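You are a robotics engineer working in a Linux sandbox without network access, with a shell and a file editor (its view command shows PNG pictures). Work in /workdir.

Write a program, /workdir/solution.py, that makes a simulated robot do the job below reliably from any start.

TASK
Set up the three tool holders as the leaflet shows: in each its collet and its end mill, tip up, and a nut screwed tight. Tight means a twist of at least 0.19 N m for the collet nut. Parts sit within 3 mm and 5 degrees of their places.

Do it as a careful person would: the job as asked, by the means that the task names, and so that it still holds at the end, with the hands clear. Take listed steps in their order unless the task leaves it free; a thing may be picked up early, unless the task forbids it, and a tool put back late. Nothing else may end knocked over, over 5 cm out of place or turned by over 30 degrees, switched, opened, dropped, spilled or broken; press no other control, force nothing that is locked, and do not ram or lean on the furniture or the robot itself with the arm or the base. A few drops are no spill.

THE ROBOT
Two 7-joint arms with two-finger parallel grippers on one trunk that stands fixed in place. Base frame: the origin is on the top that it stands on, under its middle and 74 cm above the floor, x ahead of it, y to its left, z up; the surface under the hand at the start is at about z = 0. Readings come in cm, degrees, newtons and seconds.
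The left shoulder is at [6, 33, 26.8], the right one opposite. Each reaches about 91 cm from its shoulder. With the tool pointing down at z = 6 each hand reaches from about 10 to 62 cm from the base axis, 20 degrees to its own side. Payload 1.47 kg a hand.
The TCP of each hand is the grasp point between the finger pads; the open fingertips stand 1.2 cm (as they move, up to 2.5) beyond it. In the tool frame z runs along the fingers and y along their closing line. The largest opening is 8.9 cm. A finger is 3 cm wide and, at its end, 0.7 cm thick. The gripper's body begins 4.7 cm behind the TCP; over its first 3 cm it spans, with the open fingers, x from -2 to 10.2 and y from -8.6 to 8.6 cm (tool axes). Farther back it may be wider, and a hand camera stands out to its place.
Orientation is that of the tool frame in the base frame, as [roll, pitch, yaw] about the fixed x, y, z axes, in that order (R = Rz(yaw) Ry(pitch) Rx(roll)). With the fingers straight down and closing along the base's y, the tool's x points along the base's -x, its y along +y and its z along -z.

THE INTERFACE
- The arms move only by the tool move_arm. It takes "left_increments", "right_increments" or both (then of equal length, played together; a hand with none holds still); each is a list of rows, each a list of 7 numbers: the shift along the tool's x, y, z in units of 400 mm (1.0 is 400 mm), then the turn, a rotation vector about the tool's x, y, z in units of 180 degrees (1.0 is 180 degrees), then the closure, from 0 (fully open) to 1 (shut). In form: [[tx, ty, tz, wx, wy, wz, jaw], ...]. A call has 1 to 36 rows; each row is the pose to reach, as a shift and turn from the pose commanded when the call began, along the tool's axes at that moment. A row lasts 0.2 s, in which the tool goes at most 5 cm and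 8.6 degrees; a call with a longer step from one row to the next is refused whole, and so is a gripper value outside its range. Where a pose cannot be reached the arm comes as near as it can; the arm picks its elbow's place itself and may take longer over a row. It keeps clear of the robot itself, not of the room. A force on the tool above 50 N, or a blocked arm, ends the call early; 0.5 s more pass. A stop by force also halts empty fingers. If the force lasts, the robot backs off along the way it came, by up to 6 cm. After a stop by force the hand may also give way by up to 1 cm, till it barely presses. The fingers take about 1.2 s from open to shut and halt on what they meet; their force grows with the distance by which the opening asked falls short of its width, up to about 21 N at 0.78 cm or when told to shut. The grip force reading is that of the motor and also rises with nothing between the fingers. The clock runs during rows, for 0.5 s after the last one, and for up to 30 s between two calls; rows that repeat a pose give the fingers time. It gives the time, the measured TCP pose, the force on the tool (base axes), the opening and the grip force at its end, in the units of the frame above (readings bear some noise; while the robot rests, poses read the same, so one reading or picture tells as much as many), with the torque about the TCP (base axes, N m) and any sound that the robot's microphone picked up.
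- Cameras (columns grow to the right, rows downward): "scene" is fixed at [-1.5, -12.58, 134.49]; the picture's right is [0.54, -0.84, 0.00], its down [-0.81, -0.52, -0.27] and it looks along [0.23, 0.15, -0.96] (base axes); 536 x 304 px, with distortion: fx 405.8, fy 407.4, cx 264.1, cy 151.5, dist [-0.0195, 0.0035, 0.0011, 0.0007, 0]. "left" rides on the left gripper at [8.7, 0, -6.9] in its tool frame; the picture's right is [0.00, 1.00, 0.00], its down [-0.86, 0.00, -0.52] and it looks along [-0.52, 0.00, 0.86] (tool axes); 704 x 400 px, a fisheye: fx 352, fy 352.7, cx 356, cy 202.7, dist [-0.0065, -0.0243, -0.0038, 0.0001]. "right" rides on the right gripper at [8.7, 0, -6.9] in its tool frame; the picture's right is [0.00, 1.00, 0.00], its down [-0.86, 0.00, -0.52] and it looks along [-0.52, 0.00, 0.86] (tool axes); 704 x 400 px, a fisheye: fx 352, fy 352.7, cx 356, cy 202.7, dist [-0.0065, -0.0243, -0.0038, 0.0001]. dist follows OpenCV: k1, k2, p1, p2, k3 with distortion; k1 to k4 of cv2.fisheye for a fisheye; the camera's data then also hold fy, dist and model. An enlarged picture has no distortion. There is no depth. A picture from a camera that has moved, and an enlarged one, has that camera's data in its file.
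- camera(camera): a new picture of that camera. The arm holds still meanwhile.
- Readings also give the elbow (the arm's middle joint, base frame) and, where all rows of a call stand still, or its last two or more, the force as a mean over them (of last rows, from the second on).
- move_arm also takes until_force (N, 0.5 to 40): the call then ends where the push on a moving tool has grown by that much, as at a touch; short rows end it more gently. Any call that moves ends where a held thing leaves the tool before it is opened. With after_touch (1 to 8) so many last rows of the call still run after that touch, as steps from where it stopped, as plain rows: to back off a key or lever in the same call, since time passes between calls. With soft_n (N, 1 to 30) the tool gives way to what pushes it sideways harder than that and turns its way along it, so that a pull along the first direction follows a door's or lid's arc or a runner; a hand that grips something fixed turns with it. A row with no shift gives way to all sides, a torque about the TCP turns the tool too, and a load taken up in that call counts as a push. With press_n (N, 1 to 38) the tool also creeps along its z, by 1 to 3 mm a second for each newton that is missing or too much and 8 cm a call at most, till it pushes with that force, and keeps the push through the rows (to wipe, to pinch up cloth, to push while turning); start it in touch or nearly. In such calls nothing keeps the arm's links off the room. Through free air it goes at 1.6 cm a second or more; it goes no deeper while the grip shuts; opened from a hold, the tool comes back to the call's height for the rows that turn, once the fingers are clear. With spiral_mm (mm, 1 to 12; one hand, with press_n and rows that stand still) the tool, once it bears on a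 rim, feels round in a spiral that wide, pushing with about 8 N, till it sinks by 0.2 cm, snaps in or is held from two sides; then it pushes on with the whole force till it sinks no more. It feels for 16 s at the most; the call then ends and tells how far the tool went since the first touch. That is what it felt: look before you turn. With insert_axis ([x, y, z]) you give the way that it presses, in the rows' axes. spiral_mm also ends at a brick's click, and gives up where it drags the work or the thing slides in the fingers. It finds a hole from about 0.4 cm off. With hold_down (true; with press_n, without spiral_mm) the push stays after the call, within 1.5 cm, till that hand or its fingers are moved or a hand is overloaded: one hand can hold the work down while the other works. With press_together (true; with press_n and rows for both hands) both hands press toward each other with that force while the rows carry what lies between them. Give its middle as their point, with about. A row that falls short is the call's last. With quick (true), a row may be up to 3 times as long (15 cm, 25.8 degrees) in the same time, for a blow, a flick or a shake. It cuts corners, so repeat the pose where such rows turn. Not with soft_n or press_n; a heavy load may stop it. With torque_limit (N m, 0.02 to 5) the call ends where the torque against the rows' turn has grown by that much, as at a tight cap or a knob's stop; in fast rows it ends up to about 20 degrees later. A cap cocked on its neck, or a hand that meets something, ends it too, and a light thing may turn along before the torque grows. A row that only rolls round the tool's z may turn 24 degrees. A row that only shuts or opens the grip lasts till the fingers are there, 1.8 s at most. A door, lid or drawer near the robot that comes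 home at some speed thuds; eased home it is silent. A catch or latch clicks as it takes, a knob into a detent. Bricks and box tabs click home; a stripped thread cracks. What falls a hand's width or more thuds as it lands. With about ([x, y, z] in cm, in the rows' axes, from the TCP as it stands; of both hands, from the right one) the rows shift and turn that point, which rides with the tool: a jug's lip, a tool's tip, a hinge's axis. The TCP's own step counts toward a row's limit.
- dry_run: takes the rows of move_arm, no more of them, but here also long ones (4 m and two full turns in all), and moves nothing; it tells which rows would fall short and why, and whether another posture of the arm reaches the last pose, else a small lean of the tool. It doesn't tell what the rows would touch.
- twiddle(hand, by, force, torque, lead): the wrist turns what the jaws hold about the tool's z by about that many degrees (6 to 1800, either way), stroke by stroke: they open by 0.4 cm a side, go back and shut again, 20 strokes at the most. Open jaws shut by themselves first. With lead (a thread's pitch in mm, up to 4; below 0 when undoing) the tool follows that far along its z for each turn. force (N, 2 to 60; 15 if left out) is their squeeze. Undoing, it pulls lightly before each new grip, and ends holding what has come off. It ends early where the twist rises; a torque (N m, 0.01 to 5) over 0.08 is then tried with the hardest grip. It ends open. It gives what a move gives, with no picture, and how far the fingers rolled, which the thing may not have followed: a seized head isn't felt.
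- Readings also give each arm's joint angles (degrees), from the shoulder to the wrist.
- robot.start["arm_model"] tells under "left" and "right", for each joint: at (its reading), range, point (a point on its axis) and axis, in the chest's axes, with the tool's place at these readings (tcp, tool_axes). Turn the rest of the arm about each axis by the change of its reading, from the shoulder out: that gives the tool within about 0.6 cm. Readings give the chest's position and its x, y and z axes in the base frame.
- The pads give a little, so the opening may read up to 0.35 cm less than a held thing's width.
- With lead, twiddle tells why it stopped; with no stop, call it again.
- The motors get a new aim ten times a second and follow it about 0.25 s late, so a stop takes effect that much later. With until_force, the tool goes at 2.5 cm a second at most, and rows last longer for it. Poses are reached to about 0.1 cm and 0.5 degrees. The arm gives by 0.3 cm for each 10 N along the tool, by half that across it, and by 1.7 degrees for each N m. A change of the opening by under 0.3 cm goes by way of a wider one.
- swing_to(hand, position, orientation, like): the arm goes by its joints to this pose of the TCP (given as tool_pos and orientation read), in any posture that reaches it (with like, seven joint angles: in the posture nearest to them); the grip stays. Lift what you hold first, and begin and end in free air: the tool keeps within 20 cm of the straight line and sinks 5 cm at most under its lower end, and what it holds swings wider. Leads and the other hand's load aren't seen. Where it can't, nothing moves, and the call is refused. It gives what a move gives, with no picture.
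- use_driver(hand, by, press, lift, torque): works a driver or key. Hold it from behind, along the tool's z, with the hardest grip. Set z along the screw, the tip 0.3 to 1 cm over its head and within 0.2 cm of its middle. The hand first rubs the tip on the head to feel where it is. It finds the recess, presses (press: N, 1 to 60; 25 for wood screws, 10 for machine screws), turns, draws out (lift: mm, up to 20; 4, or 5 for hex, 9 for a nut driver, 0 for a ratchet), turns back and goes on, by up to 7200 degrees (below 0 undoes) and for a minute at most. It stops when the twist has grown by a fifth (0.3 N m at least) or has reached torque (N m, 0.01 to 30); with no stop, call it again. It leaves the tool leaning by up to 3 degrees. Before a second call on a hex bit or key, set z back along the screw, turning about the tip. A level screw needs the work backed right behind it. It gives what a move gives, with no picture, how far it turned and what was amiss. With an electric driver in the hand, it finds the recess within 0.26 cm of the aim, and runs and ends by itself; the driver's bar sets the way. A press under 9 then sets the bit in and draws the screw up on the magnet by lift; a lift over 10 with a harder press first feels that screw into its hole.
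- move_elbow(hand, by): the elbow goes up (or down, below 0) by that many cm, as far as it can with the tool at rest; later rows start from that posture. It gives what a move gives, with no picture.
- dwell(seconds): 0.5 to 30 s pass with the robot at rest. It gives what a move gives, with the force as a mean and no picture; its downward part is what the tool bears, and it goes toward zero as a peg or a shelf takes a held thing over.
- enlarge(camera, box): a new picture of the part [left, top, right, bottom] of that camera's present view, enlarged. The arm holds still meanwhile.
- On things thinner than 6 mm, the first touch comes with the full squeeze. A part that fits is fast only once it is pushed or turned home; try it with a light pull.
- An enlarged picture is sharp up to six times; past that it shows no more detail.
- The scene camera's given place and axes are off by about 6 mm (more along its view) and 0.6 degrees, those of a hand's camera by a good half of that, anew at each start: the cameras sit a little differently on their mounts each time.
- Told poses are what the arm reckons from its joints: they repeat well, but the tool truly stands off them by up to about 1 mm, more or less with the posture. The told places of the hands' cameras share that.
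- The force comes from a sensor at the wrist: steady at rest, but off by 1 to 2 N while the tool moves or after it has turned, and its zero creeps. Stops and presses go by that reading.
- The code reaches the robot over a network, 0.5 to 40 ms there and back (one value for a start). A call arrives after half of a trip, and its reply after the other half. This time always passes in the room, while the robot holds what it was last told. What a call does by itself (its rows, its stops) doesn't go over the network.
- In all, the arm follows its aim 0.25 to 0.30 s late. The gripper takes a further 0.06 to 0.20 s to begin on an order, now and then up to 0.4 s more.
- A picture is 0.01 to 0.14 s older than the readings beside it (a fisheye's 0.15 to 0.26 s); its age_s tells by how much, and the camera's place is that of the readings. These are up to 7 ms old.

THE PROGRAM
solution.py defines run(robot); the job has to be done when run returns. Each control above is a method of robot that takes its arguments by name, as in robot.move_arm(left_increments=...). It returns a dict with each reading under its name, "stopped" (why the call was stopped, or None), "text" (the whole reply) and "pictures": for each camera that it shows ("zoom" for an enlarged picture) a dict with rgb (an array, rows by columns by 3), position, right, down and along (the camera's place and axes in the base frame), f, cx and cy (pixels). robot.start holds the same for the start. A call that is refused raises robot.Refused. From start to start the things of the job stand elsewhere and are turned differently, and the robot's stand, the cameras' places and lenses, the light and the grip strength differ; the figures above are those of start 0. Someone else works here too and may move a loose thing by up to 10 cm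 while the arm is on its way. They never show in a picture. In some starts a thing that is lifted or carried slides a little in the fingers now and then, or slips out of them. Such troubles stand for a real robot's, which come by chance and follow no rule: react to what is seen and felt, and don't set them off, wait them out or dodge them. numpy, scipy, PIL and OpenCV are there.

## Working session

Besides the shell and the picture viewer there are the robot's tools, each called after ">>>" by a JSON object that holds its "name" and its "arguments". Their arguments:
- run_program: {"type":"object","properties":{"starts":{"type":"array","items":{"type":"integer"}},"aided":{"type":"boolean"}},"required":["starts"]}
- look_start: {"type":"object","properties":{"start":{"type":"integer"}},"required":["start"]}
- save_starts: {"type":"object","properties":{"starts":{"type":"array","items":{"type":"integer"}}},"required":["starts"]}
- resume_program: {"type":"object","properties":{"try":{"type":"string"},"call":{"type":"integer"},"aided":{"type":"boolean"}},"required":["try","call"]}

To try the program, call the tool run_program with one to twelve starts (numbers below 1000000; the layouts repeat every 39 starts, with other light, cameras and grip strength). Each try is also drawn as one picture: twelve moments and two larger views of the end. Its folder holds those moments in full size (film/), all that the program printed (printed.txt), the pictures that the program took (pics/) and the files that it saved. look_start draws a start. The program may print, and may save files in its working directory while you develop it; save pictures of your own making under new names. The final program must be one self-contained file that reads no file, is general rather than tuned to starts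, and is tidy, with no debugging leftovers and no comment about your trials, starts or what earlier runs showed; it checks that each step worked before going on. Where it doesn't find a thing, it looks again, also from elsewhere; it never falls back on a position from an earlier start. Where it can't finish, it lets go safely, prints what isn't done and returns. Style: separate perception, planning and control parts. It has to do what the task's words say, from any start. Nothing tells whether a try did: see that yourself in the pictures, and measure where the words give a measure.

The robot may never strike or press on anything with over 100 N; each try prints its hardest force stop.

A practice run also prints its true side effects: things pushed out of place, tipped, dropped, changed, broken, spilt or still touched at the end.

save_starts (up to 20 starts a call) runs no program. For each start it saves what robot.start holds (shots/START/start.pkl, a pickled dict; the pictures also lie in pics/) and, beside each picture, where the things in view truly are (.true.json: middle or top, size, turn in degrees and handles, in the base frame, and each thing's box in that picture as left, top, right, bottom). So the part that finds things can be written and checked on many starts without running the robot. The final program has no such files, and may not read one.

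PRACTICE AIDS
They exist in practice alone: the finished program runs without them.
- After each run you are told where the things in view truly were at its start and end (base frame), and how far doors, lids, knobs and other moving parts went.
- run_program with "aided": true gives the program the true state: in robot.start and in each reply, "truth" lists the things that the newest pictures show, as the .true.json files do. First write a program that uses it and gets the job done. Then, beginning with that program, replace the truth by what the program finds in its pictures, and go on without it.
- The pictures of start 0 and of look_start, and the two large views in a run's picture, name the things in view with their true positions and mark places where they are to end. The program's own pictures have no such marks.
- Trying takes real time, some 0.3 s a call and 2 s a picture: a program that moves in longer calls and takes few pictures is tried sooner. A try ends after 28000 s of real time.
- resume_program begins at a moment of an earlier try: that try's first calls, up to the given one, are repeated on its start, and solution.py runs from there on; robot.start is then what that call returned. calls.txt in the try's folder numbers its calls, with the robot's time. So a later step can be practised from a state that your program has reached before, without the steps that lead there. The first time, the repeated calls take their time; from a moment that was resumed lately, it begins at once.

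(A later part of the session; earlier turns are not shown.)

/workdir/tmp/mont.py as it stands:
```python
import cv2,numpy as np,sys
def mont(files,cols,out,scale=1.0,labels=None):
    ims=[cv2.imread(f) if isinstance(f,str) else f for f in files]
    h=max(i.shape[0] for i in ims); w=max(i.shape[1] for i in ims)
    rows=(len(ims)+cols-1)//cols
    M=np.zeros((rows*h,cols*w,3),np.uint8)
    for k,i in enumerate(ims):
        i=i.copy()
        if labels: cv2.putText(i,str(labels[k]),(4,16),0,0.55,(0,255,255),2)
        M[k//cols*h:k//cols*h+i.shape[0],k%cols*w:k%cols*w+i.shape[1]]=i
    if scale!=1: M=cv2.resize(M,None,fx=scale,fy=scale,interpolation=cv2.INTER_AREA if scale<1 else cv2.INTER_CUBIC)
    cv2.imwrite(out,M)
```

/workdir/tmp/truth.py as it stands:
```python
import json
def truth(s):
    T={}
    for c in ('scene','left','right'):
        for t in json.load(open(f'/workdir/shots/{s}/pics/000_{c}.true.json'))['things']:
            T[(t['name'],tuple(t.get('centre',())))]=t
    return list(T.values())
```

```bash
cd /workdir && cat src/j_job.py tmp/dbg.py tmp/chaos.py tmp/seg.py tmp/v.py tmp/ed.py
```

```text
# ======================================================================================
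# Control: the job
# ======================================================================================

class Job:
    """Follows the leaflet: all collets, then all end mills, then the nuts."""

    def __init__(self, robot):
        self.crew = Crew(robot)
        self.bench, self.scout = self.crew.bench, Scout(self.crew)
        self.tight = set()

    def run(self):
        self.scout.survey()
        for hand in self.crew.hands:
            self.scout.calibrate(hand)
        self.scout.search(self.wanted(), lambda: all(map(self.accounted_for, self.wanted())), [0])
        for kinds in (COLLETS, MILLS):
            for size in SIZES:
                self.fit(kinds[size], size)
        for size in SIZES:
            self.fit(NUT, size)
            self.tighten(size)

    def wanted(self):
        """The kinds of the parts that are not yet fitted, one entry for each part."""
        return [kind for size in SIZES for kind in steps(size) if kind not in self.bench.fitted[size]]

    def accounted_for(self, kind):
        return len(self.bench.loose(kind)) >= self.wanted().count(kind)

    def find(self, kind):
        """Looks for the parts of this kind whose place is not known: in the holders, then all over the bench."""
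        def found():
            return self.accounted_for(kind)
        if not found():
            self.scout.inspect(kind)
        if not self.scout.search(self.wanted(), found, [0, 1]):
            self.scout.survey()
            if not self.scout.search(self.wanted(), found, [2, 0]) and not self.bench.loose(kind):
                raise Stuck(f"the {kind.name} is not found")

    def planner(self, hand, part, size):
        return MovePlanner(self.bench, hand.arm, self.crew.other_arm(hand), part, size, hand.shunned)

    def plan(self, kind, size):
        """The best move for a part of this kind, or None."""
        parts = sorted(self.bench.loose(kind), key=lambda part: part.pose.tilt - min(
            np.linalg.norm(part.middle - base) for base in self.bench.bases))
        return best_move([self.planner(hand, part, size) for part in parts for hand in self.crew.nearest_first(part.middle)])

    def start_afresh(self):
        for hand in self.crew.hands:
            hand.shunned = []

    def fit(self, kind, size):
        """Gets a part into the holder of this size, whatever detours that takes."""
        self.start_afresh()
        dead_ends = 0
        for _ in range(16):
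            self.find(kind)
            if kind in self.bench.fitted[size]:
                return
            move = self.plan(kind, size)
            if move:
                self.carry_out(move, size)
                if kind in self.bench.fitted[size]:
                    return
                continue
            dead_ends += 1
            if dead_ends > 2:
                raise Stuck(f"no way is found to take the {kind.name} to its holder")
            self.start_afresh()
            for part in self.bench.loose(kind):
                self.bench.forget(part)
        raise Stuck(f"the {kind.name} does not go into its holder")

    def carry_out(self, move, size):
        """Makes a move. If it goes wrong, the hand ends empty and up, and what lies round it is looked at."""
        hand, part, visit = next(hand for hand in self.crew.hands if hand.arm is move.arm), move.part, move.pick
        try:
            part = self.pick(hand, move)
            visit = move.put
            if move.place is None:
                self.insert(hand, size, move)
            else:
                self.set_down(hand, move.put, move.place, move.grip.opening, False)
        except Trouble as trouble:
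            print(f"{part.kind.name}: {trouble}")
            hand.shunned += [] if isinstance(trouble, Slip) else [visit.work]
            self.put_back(hand, part, size, move.grip.opening)
            hand.let_go(max(hand.width, move.grip.opening))
            self.rise(hand)
            self.scout.review(hand, self.wanted())

    def put_back(self, hand, part, size, opening):
        """Puts down what the hand still holds: where it was, or on a free place."""
        for _ in range(4):
            if not hand.holds():
                return
            self.rise(hand)
            way = self.planner(hand, part, size).way_out(Grip(hand.held, opening, 0.0))
            if way is None:
                break
            visit, place = way
            try:
                self.set_down(hand, visit, place, opening, part.in_socket and place is part.pose)
            except Trouble as trouble:
                print(f"{part.kind.name}: {trouble}")
                hand.shunned.append(visit.work)
        if hand.holds():
            hand.slide(hand.pose.shifted(-hand.pose.p[2] * UP), step=0.4, until_force=GENTLE / 2)

    def rise(self, hand):
        """Takes the hand straight up till it and its load are above everything."""
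        lowest = hand.pose.apply(hand.bulk())[:, 2].min()
        by = max(self.bench.stack_top(size) for size in SIZES) + 1.5 - lowest
        if by > 0.5:
            hand.slide(hand.pose.shifted(by * UP), step=2.5)

    def pick(self, hand, move):
        """Takes a part up. Returns it as it last lay."""
        part, planned, grip = move.part, move.part.pose, move.grip
        self.crew.travel(hand, move.pick.q)
        hover = hand.pose
        hand.set_opening(grip.opening)
        if not hand.faces(part.middle):
            hand.slide(move.pick.work.shifted(LOOK_HEIGHT * UP), step=0.6, rest=3, until_force=GENTLE)
        part = self.scout.confirm(hand, part, 1.5)
        self.scout.review(hand, self.wanted())
        for height in (LOOK_HEIGHT, 0.0):
            work = carried(move.pick.work, planned, part.pose)
            if self.crew.room(hand, part).clearance(*stacked([work]), hand_points(grip.opening))[0] < 0.1:
                raise Trouble("it lies otherwise than planned for")
            if height:
                why = hand.slide(work.shifted(height * UP), step=2.0, rest=3)
                part = part if why else self.scout.confirm(hand, part, 0.5)
            else:
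                along_pads = unit(UP - work.R[:, 1] * work.R[2, 1])
                why = hand.slide(work.shifted(4.5 * along_pads)) or hand.slide(work, step=0.6, until_force=GENTLE)
            if why:
                raise Trouble(f"the hand does not get down to it: {why}")
        hand.set_opening(0.0)
        self.bench.forget(part)
        hand.kind, hand.held = part.kind, centred(part.kind, work.inverse() * part.pose)
        if not hand.holds():
            raise Trouble(f"the fingers stand at {hand.width:.1f} cm")
        why = hand.slide(work.shifted(3.0 * UP), step=0.6, until_force=2 * GENTLE) \
            or hand.slide(work.shifted((hover.p - work.p)[2] * UP), step=2.0)
        hand.check_hold()
        if why:
            raise Trouble(f"it does not come up: {why}")
        return part

    def sight_load(self, hand):
        """Measures how the part sits in the fingers."""
        kind = hand.kind
        if not is_endwise(hand.held):
            view = hand.zoom((hand.pose * hand.held).at(min(2.5, kind.shape.height / 2)), 4.2)
            held, score = locate_held(view, kind, hand.held)
            hand.held = held if score > FAIR_MATCH else hand.held
        hand.check_hold()

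    def bring(self, hand, foot, **how):
        """Moves the held part straight to this pose. Returns why it stopped short, or None."""
        why = hand.slide(carried(hand.pose, hand.pose * hand.held, foot), **how)
        hand.check_hold()
        return why

    def set_down(self, hand, visit, place, opening, in_socket):
        """Puts the held part down at a place on the bench."""
        kind = hand.kind
        self.crew.travel(hand, visit.q)
        self.sight_load(hand)
        why = self.bring(hand, place.shifted(3.5 * UP), step=0.8, rest=3, until_force=GENTLE)
        if not why:
            self.sight_load(hand)
            why = self.bring(hand, place.shifted(3.2 * UP)) \
                or self.bring(hand, place.shifted(-0.4 * UP), step=0.3, until_force=GENTLE / 2)
        pose = hand.pose * hand.held
        if pose.p[2] - place.p[2] > (2.0 if in_socket else 0.9):
            raise Trouble(f"it does not get down to the bench: {why}")
        self.bench.note(Part(kind, place if in_socket else pose, FAIR_MATCH, in_socket))
        hand.let_go(opening)
        self.rise(hand)

    def insert(self, hand, size, move):
        """Puts the held part into the holder of this size, lets go of it and checks that it sits."""
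        kind, bench = hand.kind, self.bench
        self.crew.travel(hand, move.put.q)
        self.sight_load(hand)
        self.scout.sight_holder(hand, size, 1.2)
        heights = [bench.stack_top(size) - BLOCK_TOP + 1.0] + [kind.mouth + 1.0] * (kind is NUT)
        for attempt in range(4):
            for height in heights:
                why = self.bring(hand, bench.holders[size].shifted(height * UP), step=0.8, rest=3, until_force=GENTLE)
                if why:
                    raise Trouble(f"it does not get to the holder: {why}")
                self.sight_load(hand)
                self.scout.sight_holder(hand, size, 0.3)
                self.bring(hand, bench.holders[size].shifted(height * UP))
            heights = heights[-1:]
            holder, release = bench.holders[size], release_height(kind, hand.held)
            if release > kind.mouth - 0.45:
                raise Trouble("too little of it stands out of the fingers")
            beyond = 0.3 if release in (kind.seat, NUT_ON_THREAD) else 0.0
            self.bring(hand, holder.shifted((release - beyond) * UP), step=0.3, until_force=GENTLE)
            if attempt >= 1 and (hand.pose * hand.held).p[2] - holder.p[2] > release + 0.28:
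                hand.feel_in()
                hand.check_hold()
            if (hand.pose * hand.held).p[2] - holder.p[2] < release + 0.28:
                break
        else:
            raise Trouble("it is blocked at the holder's mouth")
        hand.let_go(move.grip.opening)
        hand.slide(hand.pose.shifted(max(LOOK_HEIGHT, bench.stack_top(size) - hand.pose.p[2] + 3) * UP), step=1.5, rest=3)
        self.scout.examine(hand, kind, size)
        if kind not in bench.fitted[size]:
            raise Trouble("it is not seen to sit properly in the holder")
        self.rise(hand)

    def tighten(self, size):
        """Screws the nut on a holder down till it takes the torque."""
        self.start_afresh()
        grip = replace(min(side_grips(NUT, [0.75], 0, 0), key=lambda grip: grip.cost), opening=7.4)
        for _ in range(5):
            place, ways = self.bench.holders[size].shifted(NUT_ON_THREAD * UP), []
            for hand in self.crew.hands:
                rise = LOOK_HEIGHT + 1, LOOK_HEIGHT + 2
                visit = plan_visit(hand.arm, self.crew.room(hand, size), NUT, grip, place, rise, hand.shunned)
                ways += [(visit, hand)] if visit else []
            if not ways:
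                break
            visit, hand = min(ways, key=lambda way: way[0].cost + np.linalg.norm(way[1].pose.p - place.p) / 60)
            try:
                self.screw_down(hand, size, visit, grip)
                self.tight.add(size)
                return
            except Trouble as trouble:
                print(f"nut: {trouble}")
                hand.shunned.append(visit.work)
            finally:
                self.rise(hand)
        raise Stuck(f"the nut on the {size} holder does not come tight")

    def screw_down(self, hand, size, visit, grip):
        """Turns the nut by whole turns, following it down, and checks that it ends low and at the torque."""
        self.crew.travel(hand, visit.q)
        hand.set_opening(grip.opening)
        height, at_torque = self.nut_height(hand, size), False
        for _ in range(6):
            place = self.bench.holders[size].shifted(max(height, NUT.seat + 0.1) * UP)
            work = carried(hand.pose, hand.pose * grip.held, place)
            why = hand.slide(work.shifted(max(0.0, (hand.pose.p - work.p)[2]) * UP)) \
                or hand.slide(work, step=0.6, until_force=GENTLE)
            if why:
                raise Trouble(f"the hand does not get down to it: {why}")
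            at_torque = hand.screw(360, TIGHT_TORQUE)
            if hand.stopped:
                break
            height -= THREAD_PITCH_MM / 10
        hand.set_opening(grip.opening)
        hand.slide(work.shifted((LOOK_HEIGHT + 1) * UP), step=1.5, rest=3)
        if not at_torque or self.nut_height(hand, size) > NUT.seat + 0.15:
            raise Trouble("it is not screwed home")

    def nut_height(self, hand, size):
        nut = self.scout.sight_fitted(hand, NUT, size)
        if nut is None:
            raise Trouble("it is not seen on the holder")
        return nut.pose.p[2] - self.bench.holders[size].p[2]

    def left_to_do(self):
        missing = [f"the {size} holder lacks its {kind.sort}"
                   for size in SIZES for kind in steps(size) if kind not in self.bench.fitted[size]]
        return missing + [f"the nut of the {size} holder is not tight" for size in SIZES if size not in self.tight]

    def withdraw(self):
        for hand in self.crew.hands:
            try:
                self.crew.send_aside(hand)
            except Trouble as trouble:
                print(trouble)


def run(robot):
    job = Job(robot)
    try:
        job.run()
    except (Trouble, Stuck, robot.Refused) as trouble:
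        print(f"Giving up: {trouble}")
    job.withdraw()
    print("Not done: " + "; ".join(job.left_to_do()) if job.left_to_do() else "All three holders are set up and tight.")


# ---------------- debugging harness (not part of the solution)
import pickle, time, traceback
np.set_printoptions(suppress=True,precision=2,linewidth=200)
LOG=open('log.txt','w'); STATE={'t':0,'truth':[],'n':0,'tag':''}
_print=print
def log(*a): _print('%6.1f'%STATE['t'],*a,file=LOG,flush=True)
def print(*a): log('PRINT',*a); _print('%.0f'%STATE['t'],str(a[0])[:90])
SEEN={}
READ={}
def watch(rep):
    READ.update({k:v for k,v in rep.items() if k.endswith(('tool_pos','finger_force'))})
    for t in rep.get('truth') or []:
        if 'centre' not in t: continue
        c=np.array(t['centre']); old=SEEN.setdefault(t['name'],[])
        if any(np.linalg.norm(c-o)<.45 for o in old): continue
        if any(np.linalg.norm(c-READ[h+'_tool_pos'])<7 and READ[h+'_finger_force']>5 for h in('left','right')): continue
        if len(old)>=(3 if t['name']=='collet nut' else 1) and not(c[2]>12 and t.get('tilt',0)<1): log('TRUTH',t['name'],'now',c,'t',t.get('tilt'),'before',old[-3:])
        old.append(c)
class Spy:
    def __init__(s,r): s._r=r; s.start=r.start; s.Refused=r.Refused
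    def __getattr__(s,n):
        def f(**k):
            rep=getattr(s._r,n)(**k); STATE['t']=rep.get('time_s',STATE['t']); STATE['rep']=rep
            if rep.get('truth'): STATE['truth']=rep['truth']
            watch(rep)
            extra=[l for l in rep.get('text','').split('\n') if l and ('reach' in l or not l.startswith(('left_','right_','left ','right ','chest','time_s','stopped: None')))]
            if n not in('camera','enlarge') and (rep.get('stopped') or extra):
                h=k.get('hand') or ('left' if 'left_increments' in k else 'right')
                log('   ',n,h,rep[h+'_tool_pos'],'F',rep[h+'_force'],'w',rep[h+'_gripper_width'],str(rep.get('stopped'))[:110],[e[:260] for e in extra if not e.startswith('stopped')])
            return rep
        return f
_v=Hand._view
def _view(self,picture):
    STATE['n']+=1; name='v%03d'%STATE['n']
    cv2.imwrite(name+'.jpg',picture['rgb'][:,:,::-1],[1,97])
    pickle.dump({**{k:v for k,v in picture.items() if k!='rgb'},'width':self.width,'q':self.q,'he':self.mount_error,'side':self.side,'held':self.held and (self.held.p,self.held.R),'kind':self.kind and self.kind.name,'truth':STATE['truth']},open(name+'.pkl','wb'))
    return _v(self,picture)
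Hand._view=_view
def near(p):
    T=[t for t in STATE['truth'] if 'centre' in t and t['name'].endswith(('collet','nut','mill'))]
    if not T: return ''
    t=min(T,key=lambda t:np.linalg.norm(p-t['centre'])); return '| true %s d=%s t%s'%(t['name'],p-t['centre'],t['tilt'])
def P(part): return '%s %s t%.1f m%.2f %s'%(part.kind.name,part.middle,part.pose.tilt,part.match,near(part.middle))
def wrap(owner,name,show=None,enter=None):
    g=globals(); f=getattr(owner,name) if owner else g[name]
    def w(*a,**k):
        if enter: log(name,enter(*a))
        t=time.process_time(); r=f(*a,**k)
        if show: log('  ',name,'v%03d'%STATE['n'],'%.1fs'%(time.process_time()-t),show(r,*a))
        return r
    setattr(owner,name,w) if owner else g.__setitem__(name,w)
wrap(None,'recognise',lambda r,w,st,c,spot,*a:P(r[0])+' ev%.2f spot%s'%(r[1],spot))
wrap(None,'locate_loose',lambda r,*a:P(r))
_st=shines_through
def shines_through(*a):
    r=_st(*a); STATE['oe']=r; return r
wrap(None,'has_mill',lambda r,*a:'%s %.2f'%(r,STATE['oe']))
wrap(None,'locate_held',lambda r,v,k,e:'%s ax%s m%.2f change %s %s'%(r[0].p,r[0].axis,r[1],r[0].p-e.p,near((v.tool*r[0]).at(k.shape.height/2))))
wrap(None,'locate_fitted',lambda r,v,k,st,*a:'%s %s t%.1f m%.2f %s'%(k.name,r.pose.p-st[0][1].p,r.pose.tilt,r.match,near(r.middle)) if r else k.name+' none '+near(st[0][1].at(6)))
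_loc=locate
def locate(views,shape,guess,*a):
    r=_loc(views,shape,guess,*a)
    if shape is HOLDER: log('   holder v%03d'%STATE['n'],r[0].p,'moved',r[0].p-guess.p,'m%.2f'%r[1])
    return r
wrap(None,'calibrate',lambda r,*a:'%s %s deg %s'%(r[0][:3],np.degrees(r[0][3:]),r[1].p))
wrap(Scout,'survey',lambda r,s:'block %s %.0f boards %s holders %s'%(s.bench.block.p,s.bench.block.yaw,[b and (b.p,round(b.yaw)) for b in(s.bench.collet_board,s.bench.mill_board)],{k:v.p for k,v in s.bench.holders.items()}))
def M(m,job,*a):
    if m is None: return 'NONE'
    part=m.part; g=m.grip
    return '%s %s %s gt%s fr%.1f o%.1f c%.1f+%.1f+%.1f q%s q%s'%('left' if m.arm is job.crew.hands[0].arm else 'right',P(part),'->%s t%.0f'%(m.place.p,m.place.tilt) if m.place else '','END' if is_endwise(g.held) else round(math.degrees(math.atan2(-g.held.axis[0],-g.held.axis[2]))),free_length(part.kind,g.held),g.opening,g.cost,m.pick.cost,m.put.cost,np.degrees(m.pick.q).round(),np.degrees(m.put.q).round())
wrap(Job,'plan',M)
wrap(Job,'fit',None,lambda s,k,z:k.name+' '+z)
wrap(Job,'tighten',None,lambda s,z:z)
for n in('insert','set_down','put_back'): wrap(Job,n,None,lambda s,h,*a:'%s w%.2f'%(h.side,h.width))
wrap(Hand,'let_go',None,lambda h,*a:'foot %s F%s'%(h.held and (h.pose*h.held).p,h.force))
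wrap(Hand,'feel_in',None,lambda h:'')
wrap(Scout,'inspect',None,lambda s,k:k.name)
wrap(Scout,'review',None,lambda s,h,*a:'%s %s v%03d'%(h.side,h.pose.p.round(),STATE['n']+1))
_run=run
def run(robot):
    watch(robot.start)
    try: _run(Spy(robot))
    except Exception: log(traceback.format_exc()); _print('CRASH',traceback.format_exc()[-150:])
    log('end')


# ---------------- test harness: drops each part once on its way, to practise the recovery
RNG=np.random.default_rng(); DROPS=[]
_pick=Job.pick; _fit=Job.fit
def pick(self,hand,move):
    if not DROPS: return _pick(self,hand,move)
    mode=RNG.choice(['lift','hover','swing','holder'],p=[.3,.15,.4,.15])
    slide=hand.slide
    def drop(p):
        DROPS.pop(); log('DROP',mode,move.part.kind.name,'from',(hand.pose*hand.held).p)
        c=hand.closure; hand.closure=1-(hand.width+1.5)/FULL_OPENING
        slide(hand.pose.shifted(p),step=max(np.linalg.norm(p)/3,.01)); hand.set_opening(0); hand.robot.dwell(seconds=3); hand.check_hold()
    if mode=='lift':
        def s2(target,**k):
            if k.get('step')==2.0 and hand.kind and DROPS:
                d=target.p-hand.pose.p; slide(hand.pose.shifted(d*RNG.uniform(0,.8))); hand.slide=slide; drop(2*UP)
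            return slide(target,**k)
        hand.slide=s2
    try: part=_pick(self,hand,move)
    finally: hand.slide=slide
    if mode=='hover': drop(0*UP)
    if mode=='swing':
        self.crew.send_aside(self.crew.other(hand))
        goal=Pathfinder(hand.arm,self.crew.room(hand),hand.bulk()).route(hand.q,move.put.q)[0]
        s=RNG.uniform(.1,.75); q0=hand.q; hand.swing(q0+s*(goal-q0)); hand.check_hold()
        d=hand.arm.pose(goal).p-hand.pose.p; d[2]=0; drop(unit(d)*min(7,np.linalg.norm(d)))
    if mode=='holder':
        self.crew.travel(hand,move.put.q); drop(0*UP)
    return part
Job.pick=pick
SKIP=set()
def fit(self,kind,size):
    if size in SKIP and kind is not NUT: return
    DROPS[:]=[1]; t=STATE['t']
    try: _fit(self,kind,size); log('RESULT ok',kind.name,'%.0fs'%(STATE['t']-t))
    except Stuck as e:
        log('RESULT FAIL',kind.name,e); _print('FAIL',kind.name,e); SKIP.add(size); self.bench.fitted[size]=steps(size)[:steps(size).index(kind)+1]
        if kind.sort=='collet': self.bench.fitted[size].append(MILLS[size])
Job.fit=fit
Job.tighten=lambda s,z:None
import sys,re
d,a,b=sys.argv[1],float(sys.argv[2]),float(sys.argv[3]); pat=sys.argv[4] if len(sys.argv)>4 else '.'
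n=0
for l in open(f'/workdir/runs/{d}/log.txt'):
    try: t=float(l[:7])
    except: print(l.rstrip()); continue
    if a<=t<=b and re.search(pat,l):
        l=re.sub(r' q\[.*','',l); l=re.sub(r'\s+',' ',l).replace('[ ','[').replace('; the commanded pose is now the measured one','').replace(' 0.0s','').replace(' 0.1s','').replace('end mill','mill').replace('locate_','')
        l=re.sub(r'(\d+\.\d)\d(?=[ \]])(?<!m\d\.\d\d)(?<!ev\d\.\d\d)',r'\1',l) if 'held' not in l and 'fitted' not in l and 'holder' not in l else l
        print(l[:175])
import sys
exec(open('/workdir/tmp/lib.py').read())
d=sys.argv[1]; ims=[]
for n in sys.argv[2:]:
    im=cv2.imread(f'{d}/v{int(n):03d}.jpg'); im=cv2.rotate(im,cv2.ROTATE_180)
    s=430/max(im.shape[:2]); im=cv2.resize(im,None,fx=s,fy=s,interpolation=cv2.INTER_AREA)
    c=np.zeros((430,430,3),np.uint8); c[:im.shape[0],:im.shape[1]]=im
    cv2.putText(c,n,(5,20),0,0.7,(0,0,255),2); ims.append(c)
while len(ims)%3 and len(ims)>3: ims.append(np.zeros_like(ims[0]))
cv2.imwrite('/workdir/tmp/o.png',np.vstack([np.hstack(ims[i:i+3]) for i in range(0,len(ims),3)]))
def edit(p, pairs):
    s=open(p).read()
    for a,b in pairs:
        if isinstance(a,tuple):
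            i=s.index(a[0]); j=s.index(a[1],i) if a[1] else len(s); s=s[:i]+b+s[j:]
        else:
            assert s.count(a)==1,(p,a,s.count(a)); s=s.replace(a,b)
    open(p,'w').write(s)
```

```bash
cd /workdir && python tmp/seg.py 021_start8 100 300 'DROP|TRUTH|recog|PRINT|RESULT|survey' | head -40; echo; python tmp/seg.py 021_start10 0 330 'DROP|TRUTH|recog|PRINT|RESULT|survey' | head -50
```

```text
 106.4 recognise v033 4.2s large collet [4.4 -0.1 2.0] t52.1 m0.36 | true small collet d=[-15.8 -16.4 -0.0] t0 ev0.55 spot[6.2 -0.7 2. ] 
 114.1 recognise v036 3.8s large collet [51.8 -34.5 2.4] t31.2 m0.11 | true large mill d=[10.6 -1.6 -2.9] t0 ev0.39 spot[51.5 -34. 2. ] 
 140.8 DROP holder small collet from [28.29 1.62 16.31] 
 147.2 PRINT small collet: it has slipped out of the fingers 
 154.3 RESULT ok small collet 40s 
 171.2 DROP lift medium collet from [46.0 25.0 9.5] 
 172.6 TRUTH medium collet now [45.9 24.3 1.8] t 69 before [array([46. , 25.1, 2.1])] 
 177.6 PRINT medium collet: it has slipped out of the fingers 
 181.1 recognise v046 5.5s nut [46.9 24.3 3.4] t86.3 m0.41 | true medium collet d=[1. 0.0 1.6] t69 ev0.84 spot[45.5 24.2 2. ] 
 181.1 recognise v047 4.3s nut [53.7 26.7 2.4] t90.0 m0.40 | true medium collet d=[7.8 2.4 0.6] t69 ev0.66 spot[52. 26.7 2. ] 
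 226.6 recognise v055 4.2s large collet [4.3 -0.2 1.9] t52.0 m0.35 | true small collet d=[-23.8 -1.9 -10.4] t0 ev0.51 spot[6.2 -0.7 2. ] 
 233.9 recognise v057 4.5s small collet [52.1 -33.9 2.3] t32.5 m0.14 | true large mill d=[10.9 -1.0 -3.0] t0 ev0.41 spot[51.5 -34.2 2. ] 
 260.4 recognise v065 4.7s nut [53.9 26.5 2.4] t98.5 m0.36 | true medium collet d=[8.0 2.2 0.6] t69 ev0.62 spot[52.5 26.5 2. ] 
 279.7 recognise v070 4.3s nut [1.9 2.9 2.2] t53.9 m0.33 | true small collet d=[-26.2 1.2 -10.1] t0 ev0.52 spot[4.2 2.2 2. ] 

 33.7 survey v011 6.6s block [29.37 3.69 7.4 ] 7 boards [(array([33.91, 30.63, 0.8 ]), -1), (array([33.79, -19.12, 0.8 ]), -1)] holders {'large': array([38.47, 0.49, 7.4 ]), '
 72.9 recognise v019 3.0s large collet [4.5 -0.4 2.0] t52.0 m0.35 | true small mill d=[-22.3 16.0 -2.5] t0 ev0.51 spot[5.2 -1.7 2. ] 
 78.7 recognise v021 0.5s nut [18.5 27.9 1.1] t0.0 m0.87 | true collet nut d=[0.0 0.0 0.0] t0 ev1.37 spot[19. 27.2 2. ] 
 78.7 recognise v022 0.5s nut [47.5 17.9 1.1] t0.0 m0.86 | true collet nut d=[0.0 -0.0 0.0] t0 ev1.36 spot[47. 17.5 2. ] 
 78.7 recognise v023 0.6s medium collet [27.6 28.4 2.9] t5.6 m0.79 | true medium collet d=[0.0 0.0 -0.0] t6 ev1.29 spot[27.7 29.2 2. ] 
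 83.7 recognise v025 0.8s nut [21.2 42.6 1.1] t0.0 m0.88 | true collet nut d=[0.0 0.0 0.0] t0 ev1.38 spot[21.5 42. 2. ] 
 83.7 recognise v026 1.0s large collet [47.4 27.2 2.0] t0.0 m0.72 | true large collet d=[0.0 -0.0 -0.0] t0 ev1.05 spot[48. 27.5 2. ] 
 83.7 recognise v027 0.9s small collet [18.7 34.4 2.0] t0.0 m0.73 | true small collet d=[0.0 0.0 -0.0] t0 ev1.02 spot[18.2 35. 2. ] 
 123.1 DROP swing small collet from [26.1 24.3 17.9] 
 124.6 TRUTH small collet now [21.5 24.2 1.9] t 116 before [array([18.7, 34.4, 2.1])] 
 129.6 PRINT small collet: it has slipped out of the fingers 
 132.2 recognise v038 4.5s small collet [22.2 24.4 2.2] t158.9 m0.33 | true small collet d=[0.7 0.2 0.3] t116 ev0.62 spot[22.5 24.2 2. ] 
 160.0 recognise v042 4.5s small collet [22.7 24.0 2.3] t162.4 m0.22 | true small collet d=[1.2 -0.1 0.4] t116 ev0.52 spot[22.2 24.2 2. ] 
 167.6 recognise v044 5.1s large collet [22.1 24.3 2.6] t164.1 m0.37 | true small collet d=[0.6 0.1 0.7] t116 ev0.82 spot[22.2 24.2 2. ] 
 167.6 recognise v045 1.5s large collet [47.4 27.3 2.0] t0.0 m0.72 | true large collet d=[0.0 0.0 -0.0] t0 ev1.03 spot[48. 27.5 2. ] 
 187.6 recognise v050 4.3s nut [11.8 -35.1 2.4] t90.0 m0.06 | true small mill d=[-15.0 -18.6 -2.1] t0 ev0.34 spot[12.2 -36.7 2. ] 
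 194.9 recognise v052 4.7s nut [7.9 -37.9 2.4] t90.0 m0.36 | true small mill d=[-18.9 -21.4 -2.1] t0 ev0.60 spot[5.2 -38.5 2. ] 
 203.2 recognise v054 4.7s small collet [21.7 24.1 2.3] t164.1 m0.28 | true small collet d=[0.2 -0.0 0.4] t116 ev0.64 spot[22. 24.2 2. ] 
 211.8 recognise v056 4.8s large collet [21.8 23.4 2.5] t161.8 m0.22 | true small collet d=[0.3 -0.7 0.6] t116 ev0.55 spot[22. 24. 2.] 
 219.5 recognise v058 4.3s nut [2.0 -2.8 2.2] t52.6 m0.31 | true small mill d=[-24.8 13.6 -2.3] t0 ev0.53 spot[4.5 -2.2 2. ] 
 233.0 recognise v062 4.5s large collet [21.9 24.3 1.9] t176.2 m0.41 | true small collet d=[0.4 0.1 0.0] t116 ev0.76 spot[22.5 24.2 2. ] 
 233.0 recognise v063 1.3s large collet [47.4 27.3 2.0] t0.0 m0.73 | true large collet d=[0.0 0.0 -0.0] t0 ev1.16 spot[47.5 27.5 2. ] 
 233.0 recognise v064 4.2s nut [52.9 38.0 2.4] t94.2 m0.45 | true large collet d=[5.5 10.7 0.3] t0 ev0.70 spot[52.2 36.5 2. ] 
 263.6 recognise v071 4.7s large collet [52.7 -24.6 2.1] t167.1 m0.14 | true large mill d=[11.8 -2.1 -3.2] t0 ev0.40 spot[52.2 -23.5 2. ] 
 308.5 survey v084 6.7s block [29.13 3.53 7.4 ] 7 boards [(array([33.62, 30.38, 0.8 ]), 0), (array([33.54, -19.37, 0.8 ]), -1)] holders {'large': array([38.11, 0.37, 7.4 ]), '
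 313.3 recognise v086 3.9s small collet [21.8 24.8 2.3] t162.7 m0.18 | true small collet d=[0.3 0.6 0.4] t116 ev0.60 spot[21.7 24.2 2. ] 
```

```bash
cd /workdir && python tmp/v.py runs/021_start10 38 42 44 54 56 62 && cp tmp/o.png tmp/o1.png && python tmp/v.py runs/021_start8 45 46 47 && cat tmp/lib.py
```

```text
import glob,sys,pickle,os
_src=''.join(open(f).read() for f in sorted(glob.glob('/workdir/src/*.py')))
open('/workdir/tmp/_all.py','w').write(_src)
exec(compile(_src,'/workdir/tmp/_all.py','exec'))
sys.path.insert(0,'/workdir/tmp')
from cam import load,start
from mont import mont
def draw(view,items,flip=True):
    im=np.ascontiguousarray(view.rgb[:,:,::-1].clip(0,255).astype(np.uint8))
    for shape,pose in items:
        l,px,n=edge_samples(view,view.camera,shape,pose,0.12,[i for i in items if i[0] is not shape])
        if not len(l): continue
        o=edge_offsets(view,px,n,2)
        for p,k in zip(px,o): cv2.circle(im,(int(p[0]*16),int(p[1]*16)),20,(0,255,0) if abs(k)<1.2 else (0,0,255),-1,cv2.LINE_AA,4)
    return cv2.rotate(im,cv2.ROTATE_180) if flip else im
def grid(r,step):
    g=np.arange(-r,r+1e-6,step); return np.array([[x,y,0] for x in g for y in g])
from truth import truth
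def vload(f,he=np.zeros(6)):
    p=load(f); v=View(p,he,p.get('width',p.get('read',{}).get('x'))); v.extra=p.get('extra'); v.name=f; return v
def wides(d): return [vload(f[:-4]) for f in sorted(glob.glob(d+'/w_*.pkl'))]
np.set_printoptions(suppress=True,precision=2,linewidth=200)
KINDS={k.name:k for k in [NUT,*COLLETS.values(),*MILLS.values()]}
def jload(f):
    p=pickle.load(open(f+'.pkl','rb')); p['rgb']=cv2.imread(f+'.jpg')[:,:,::-1].copy()
    v=View(p,p['he'],p['width']); v.name=f; v.truth=p['truth']; v.kind=KINDS.get(p['kind']); v.held=p['held'] and Pose(*p['held']); v.q=p['q']; return v
def crop(im,v,pt,half,out=430):
    u=np.array(im.shape[1::-1])-1-v.project(pt); M=np.array([[out/2/half,0,out/2-u[0]*out/2/half],[0,out/2/half,out/2-u[1]*out/2/half]])
    return cv2.warpAffine(im,M,(out,out),flags=cv2.INTER_CUBIC)
```

View /workdir/tmp/o1.png

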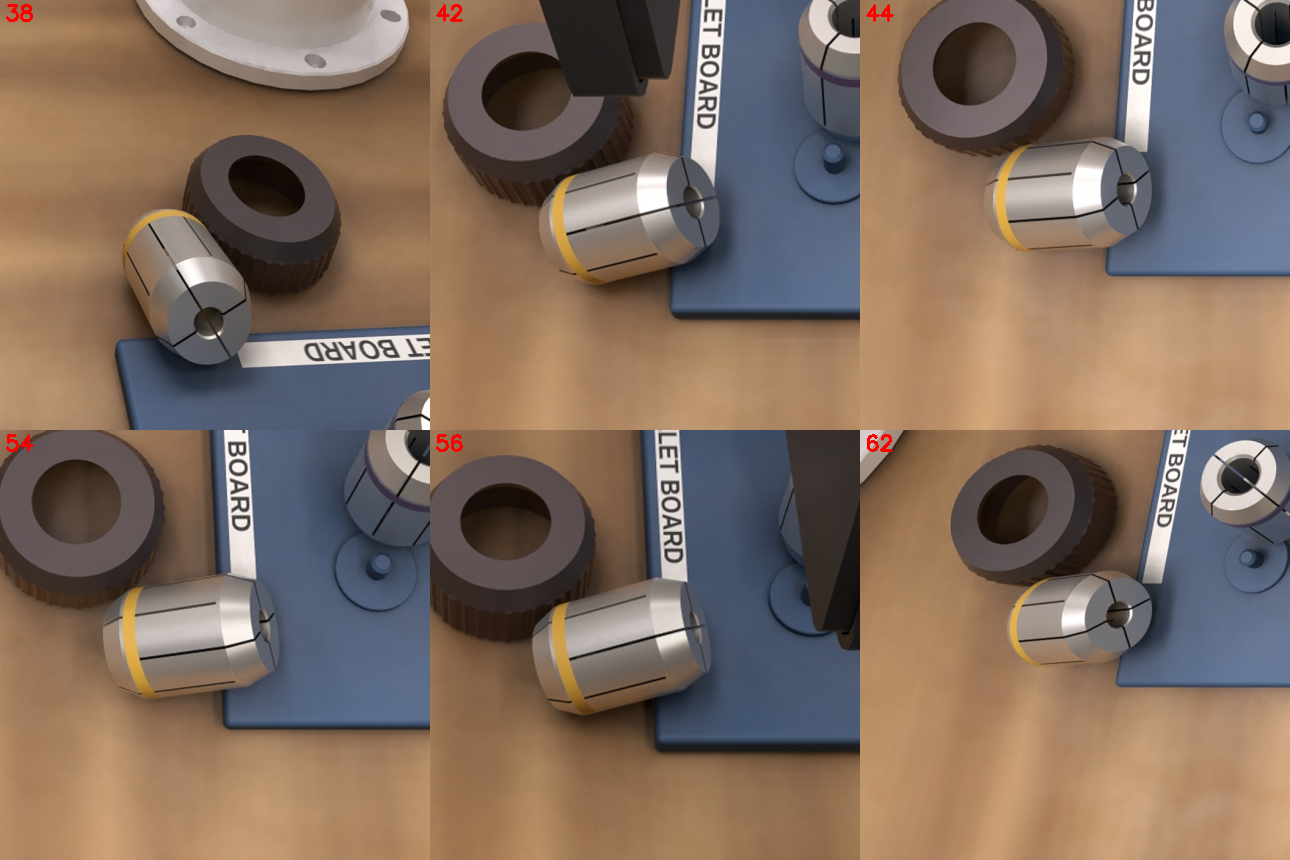

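View /workdir/tmp/o.png

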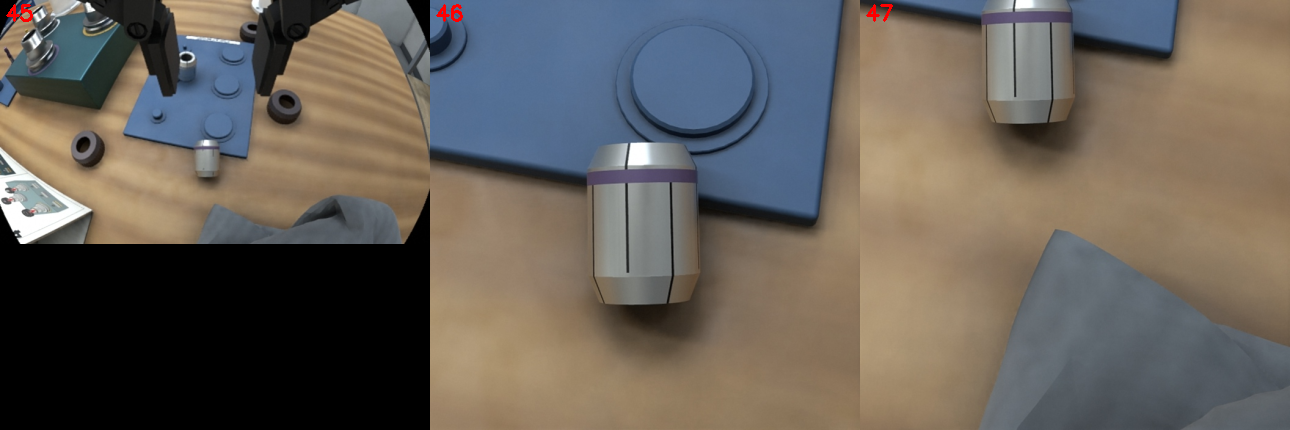

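```bash
cd /workdir && python tmp/seg.py 021_start6 0 460 'DROP|TRUTH|PRINT|RESULT|survey|plan|fitted|inspect' | head -40; echo; python tmp/seg.py 021_start6 640 1000 'DROP|TRUTH|PRINT|RESULT|plan|recog' | head -24; echo;  python tmp/seg.py 021_start11 0 3000 'DROP|TRUTH|PRINT|RESULT|survey' | head -60
```

```text
 33.0 survey v011 6.3s block [29.55 5.86 7.4 ] 16 boards [(array([33.12, 30.12, 0.8 ]), 0), (array([33.28, -19.87, 0.8 ]), -1)] holders {'large': array([38.75, 4.05, 7.4 ]), '
 94.2 plan v032 0.3s left small collet [30.5 42.6 2.0] t0.0 m0.78 | true small collet d=[-0.0 0.0 -0.0] t0 gt0 fr2.2 o4.6 c0.1+1.0+0.7 
 115.8 DROP swing small collet from [35.3 30.9 16.1] 
 117.1 TRUTH small collet now [36.8 33.3 2.3] t 90 before [array([30.6, 42.6, 2.1])] 
 122.2 PRINT small collet: it has slipped out of the fingers 
 124.8 plan v037 8.7s left small collet [36.8 33.2 2.3 ] t90.0 m0.64 | true small collet d=[0.0 -0.0 0. ] t90 ->[34.4 46. 1.5 ] t90 gtEND fr2.0 o5.7 c2.0+1.4+0.9 
 166.3 TRUTH small collet now [36.5 43.6 1.5] t 90 before [array([30.6, 42.6, 2.1]), array([36.8, 33.3, 2.3])] 
 168.1 plan v040 4.6s left small collet [36.5 45.8 1.5] t89.7 m0.42 | true small collet d=[0.0 2.2 0.0] t90 ->[36.5 46. 0. ] t0 gt-60 fr1.0 o4.6 c2.7+0.8+1.8 
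 180.7 PRINT small collet: it is not seen where it was 
 184.2 plan v043 7.3s left small collet [36.4 43.5 1.5 ] t90.0 m0.67 | true small collet d=[-0.0 -0.0 -0. ] t90 ->[36.5 46. 0. ] t0 gt45 fr1.0 o4.6 c2.8+2.6+1.2 
 229.4 TRUTH small collet now [36.5 46. 2.1] t 0 before [array([30.6, 42.6, 2.1]), array([36.8, 33.3, 2.3]), array([36.5, 43.6, 1.5])] 
 231.1 plan v048 0.4s left small collet [36.5 46.0 2.1] t0.1 m0.42 | true small collet d=[0.0 0.0 0.0] t0 gt0 fr2.2 o4.6 c0.1+1.0+0.9 
 259.2 fitted v056 0.4s small collet [-0. 0. 2.9] t0.2 m0.78 | true small collet d=[-0.07 -0.09 -0.06] t0 
 259.2 RESULT ok small collet 165s 
 259.2 plan v056 0.3s left medium collet [48.7 26.8 2.0] t0.0 m0.77 | true medium collet d=[-0. 0.0 -0.0] t0 gt0 fr2.2 o4.6 c0.1+0.7+0.7 
 274.9 PRINT medium collet: it has slipped out of the fingers 
 279.0 plan v061 0.3s left medium collet [48.6 26.7 2.0] t0.0 m0.75 | true medium collet d=[-0.0 -0.0 -0.0] t0 gt0 fr2.2 o4.6 c0.1+0.7+0.7 
 294.8 DROP hover medium collet from [48.6 26.7 16.3] 
 295.9 TRUTH medium collet now [51.3 20.9 2.1] t 180 before [array([48.7, 26.8, 2.1])] 
 301.0 PRINT medium collet: it has slipped out of the fingers 
 303.6 plan v066 3.7s NONE 
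 303.6 inspect medium collet 
 316.3 fitted v067 4.9s medium collet none | true small collet d=[5.63 11.07 0.99] t0 
 334.1 plan v072 3.8s NONE 
 334.1 inspect medium collet 
 345.0 fitted v073 4.8s medium collet none | true small collet d=[5.65 11.06 0.98] t0 
 355.6 plan v076 3.7s NONE 
 355.6 RESULT FAIL medium collet no way is found to take the medium collet to its holder 
 355.6 plan v076 0.2s left large collet [48.9 19.0 2.0] t0.0 m0.71 | true large collet d=[0.0 0.0 -0.0] t0 gt0 fr2.2 o4.6 c0.4+1.2+0.6 
 382.5 DROP holder large collet from [38.7 3.99 21.55] 
 383.7 TRUTH large collet now [39.9 4.7 14.4] t 50 before [array([49. , 19.1, 2.1])] 
 388.7 PRINT large collet: it has slipped out of the fingers 
 391.4 inspect large collet 
 398.7 fitted v082 5.1s large collet none | true large collet d=[-0.59 -0.4 -1.02] t50 

 644.1 PRINT small mill: it has slipped out of the fingers 
 658.5 recognise v154 2.3s small mill [36.7 -2.2 0.4 ] t90.0 m0.57 | true small mill d=[-0.0 -0.0 0. ] t90 ev1.03 spot[35. -2.7 2. ] 
 658.5 recognise v155 2.0s small mill [47.3 9.8 3.3] t31.3 m0.41 | true medium collet d=[-3.9 -11.1 1.2] t180 ev0.83 spot[47.7 10.2 2. ] 
 658.5 plan v155 0.3s left small mill [47.3 9.8 3.3] t31.3 m0.41 | true medium collet d=[-3.9 -11.1 1.2] t180 gt30 fr4.7 o2.4 c0.8+0.9+0.8 
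 669.0 PRINT small mill: it is not seen where it was 
 685.0 recognise v160 2.2s small mill [36.6 -2.2 0.4 ] t90.0 m0.60 | true small mill d=[-0.1 -0.0 0. ] t90 ev1.08 spot[35.2 -2.7 2. ] 
 685.0 recognise v161 2.1s small mill [47.3 9.7 3.3] t32.8 m0.75 | true medium collet d=[-3.9 -11.1 1.2] t180 ev1.16 spot[47.7 10. 2. ] 
 685.0 plan v161 2.9s right small mill [47.3 9.7 3.3] t32.8 m0.75 | true medium collet d=[-3.9 -11.1 1.2] t180 gt30 fr4.7 o2.4 c1.0+1.0+0.8 
 700.4 PRINT small mill: it is not seen where it was 
 712.3 recognise v166 2.2s small mill [36.6 -2.2 0.4 ] t90.0 m0.60 | true small mill d=[-0.1 -0.0 0. ] t90 ev1.08 spot[35. -2.7 2. ] 
 712.3 recognise v167 2.0s small mill [47.2 9.9 3.3 ] t32.6 m0.46 | true medium collet d=[-4.0 -10.9 1.2 ] t180 ev0.86 spot[47.5 10. 2. ] 
 712.3 plan v167 5.1s NONE 
 734.9 recognise v170 2.2s small mill [36.6 -2.2 0.4 ] t90.0 m0.60 | true small mill d=[-0.1 -0.0 0. ] t90 ev1.07 spot[37. -2.2 2. ] 
 734.9 recognise v171 1.9s small mill [46.4 8.9 3.7] t19.4 m0.33 | true medium collet d=[-4.8 -11.9 1.6] t180 ev0.72 spot[47.7 10. 2. ] 
 734.9 plan v171 5.5s NONE 
 757.7 recognise v174 2.0s small mill [47.3 9.8 3.3] t31.2 m0.40 | true medium collet d=[-3.9 -11.0 1.2] t180 ev0.82 spot[47.7 10.2 2. ] 
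 757.7 recognise v175 2.2s small mill [36.6 -2.2 0.4 ] t90.0 m0.60 | true small mill d=[-0.1 -0.0 0. ] t90 ev1.09 spot[35. -2.7 2. ] 
 757.7 plan v175 5.4s NONE 
 757.7 RESULT FAIL small mill no way is found to take the small mill to its holder 
 757.7 plan v175 0.3s left nut [31.5 24.0 2.2] t2.3 m0.92 | true collet nut d=[-0.0 -0.1 0.2] t3 gt0 fr0.8 o6.6 c0.5+1.3+0.7 
 785.0 TRUTH collet nut now [32. 23.6 2. ] t 4 before [array([31.6, 24.2, 2. ]), array([22.4, 42.8, 1.1]), array([20.7, 32.7, 1.6])] 
 785.0 DROP lift nut from [31.6 24.2 12.7] 
 791.0 PRINT nut: it has slipped out of the fingers 
 795.0 recognise v180 0.3s nut [32.0 23.5 2.1] t3.4 m0.97 | true collet nut d=[0.0 -0.0 0.1] t4 ev1.43 spot[32. 23.7 2. ] 

 38.4 survey v011 7.2s block [32.82 0.29 7.4 ] -90 boards [(array([33.82, 25.38, 0.8 ]), -1), (array([33.71, -23.87, 0.8 ]), -1)] holders {'large': array([28.62, -7.96, 7.4 ])
 140.3 DROP swing small collet from [38.4 8.4 16.8] 
 141.6 TRUTH small collet now [37.7 9.1 9.5] t 0 before [array([48.6, 11.1, 2.1])] 
 147.2 PRINT small collet: it has slipped out of the fingers 
 174.9 RESULT ok small collet 57s 
 190.0 DROP lift medium collet from [39.8 23.8 8.4] 
 196.4 PRINT medium collet: it has slipped out of the fingers 
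 228.1 RESULT ok medium collet 53s 
 251.4 DROP swing large collet from [39.4 -8.1 17.6] 
 252.7 TRUTH large collet now [39.4 -8.1 9.5] t 0 before [array([46.8, -9.6, 2.1])] 
 257.5 PRINT large collet: it has slipped out of the fingers 
 287.4 RESULT ok large collet 59s 
 305.1 DROP holder small mill from [28.21 8.57 17.35] 
 310.8 PRINT small mill: it has slipped out of the fingers 
 320.2 RESULT ok small mill 33s 
 338.7 DROP lift medium mill from [34.0 -24.5 8.3] 
 340.0 TRUTH medium mill now [38. -23.7 2.7] t 112 before [array([33.9, -24.5, 5. ])] 
 344.6 PRINT medium mill: it has slipped out of the fingers 
 362.5 PRINT medium mill: it lies otherwise than planned for 
 380.8 PRINT medium mill: it is not seen where it was 
 410.2 PRINT medium mill: it is not seen where it was 
 434.1 PRINT medium mill: it is not seen where it was 
 535.3 RESULT FAIL medium mill no way is found to take the medium mill to its holder 
 568.2 DROP lift large mill from [41.0 -27.5 5.7] 
 574.2 PRINT large mill: it has slipped out of the fingers 
 612.7 RESULT ok large mill 77s 
 633.3 PRINT nut: it has slipped out of the fingers 
 656.2 DROP swing nut from [34.9 5.7 23.4 ] 
 657.4 TRUTH collet nut now [34.2 6.3 8.5] t 0 before [array([47.7, 23.3, 1.1]), array([19.5, 18.2, 1.1]), array([46.7, 3. , 1.1])] 
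 662.6 PRINT nut: it has slipped out of the fingers 
 704.3 RESULT ok nut 92s 
 722.4 DROP swing nut from [34.8 5.7 21.8] 
 723.8 TRUTH collet nut now [35.2 4.8 9.4] t 24 before [array([46.7, 3. , 1.1]), array([34.2, 6.3, 8.5]), array([28.3, 8.5, 13.9])] 
 729.0 PRINT nut: it has slipped out of the fingers 
 778.4 RESULT ok nut 74s 
 799.8 DROP swing nut from [31.8 -3.8 22.5] 
 801.1 TRUTH collet nut now [35.5 -5.8 8.5] t 180 before [array([28.3, 8.5, 13.9]), array([35.2, 4.8, 9.4]), array([37.5, 0. , 13.9])] 
 806.1 PRINT nut: it has slipped out of the fingers 
 855.8 RESULT FAIL nut no way is found to take the nut to its holder 
 866.1 PRINT Not done: the nut of the small holder is not tight; the nut of the medium holder is not tight; the nut of the large holder is not tight 
```

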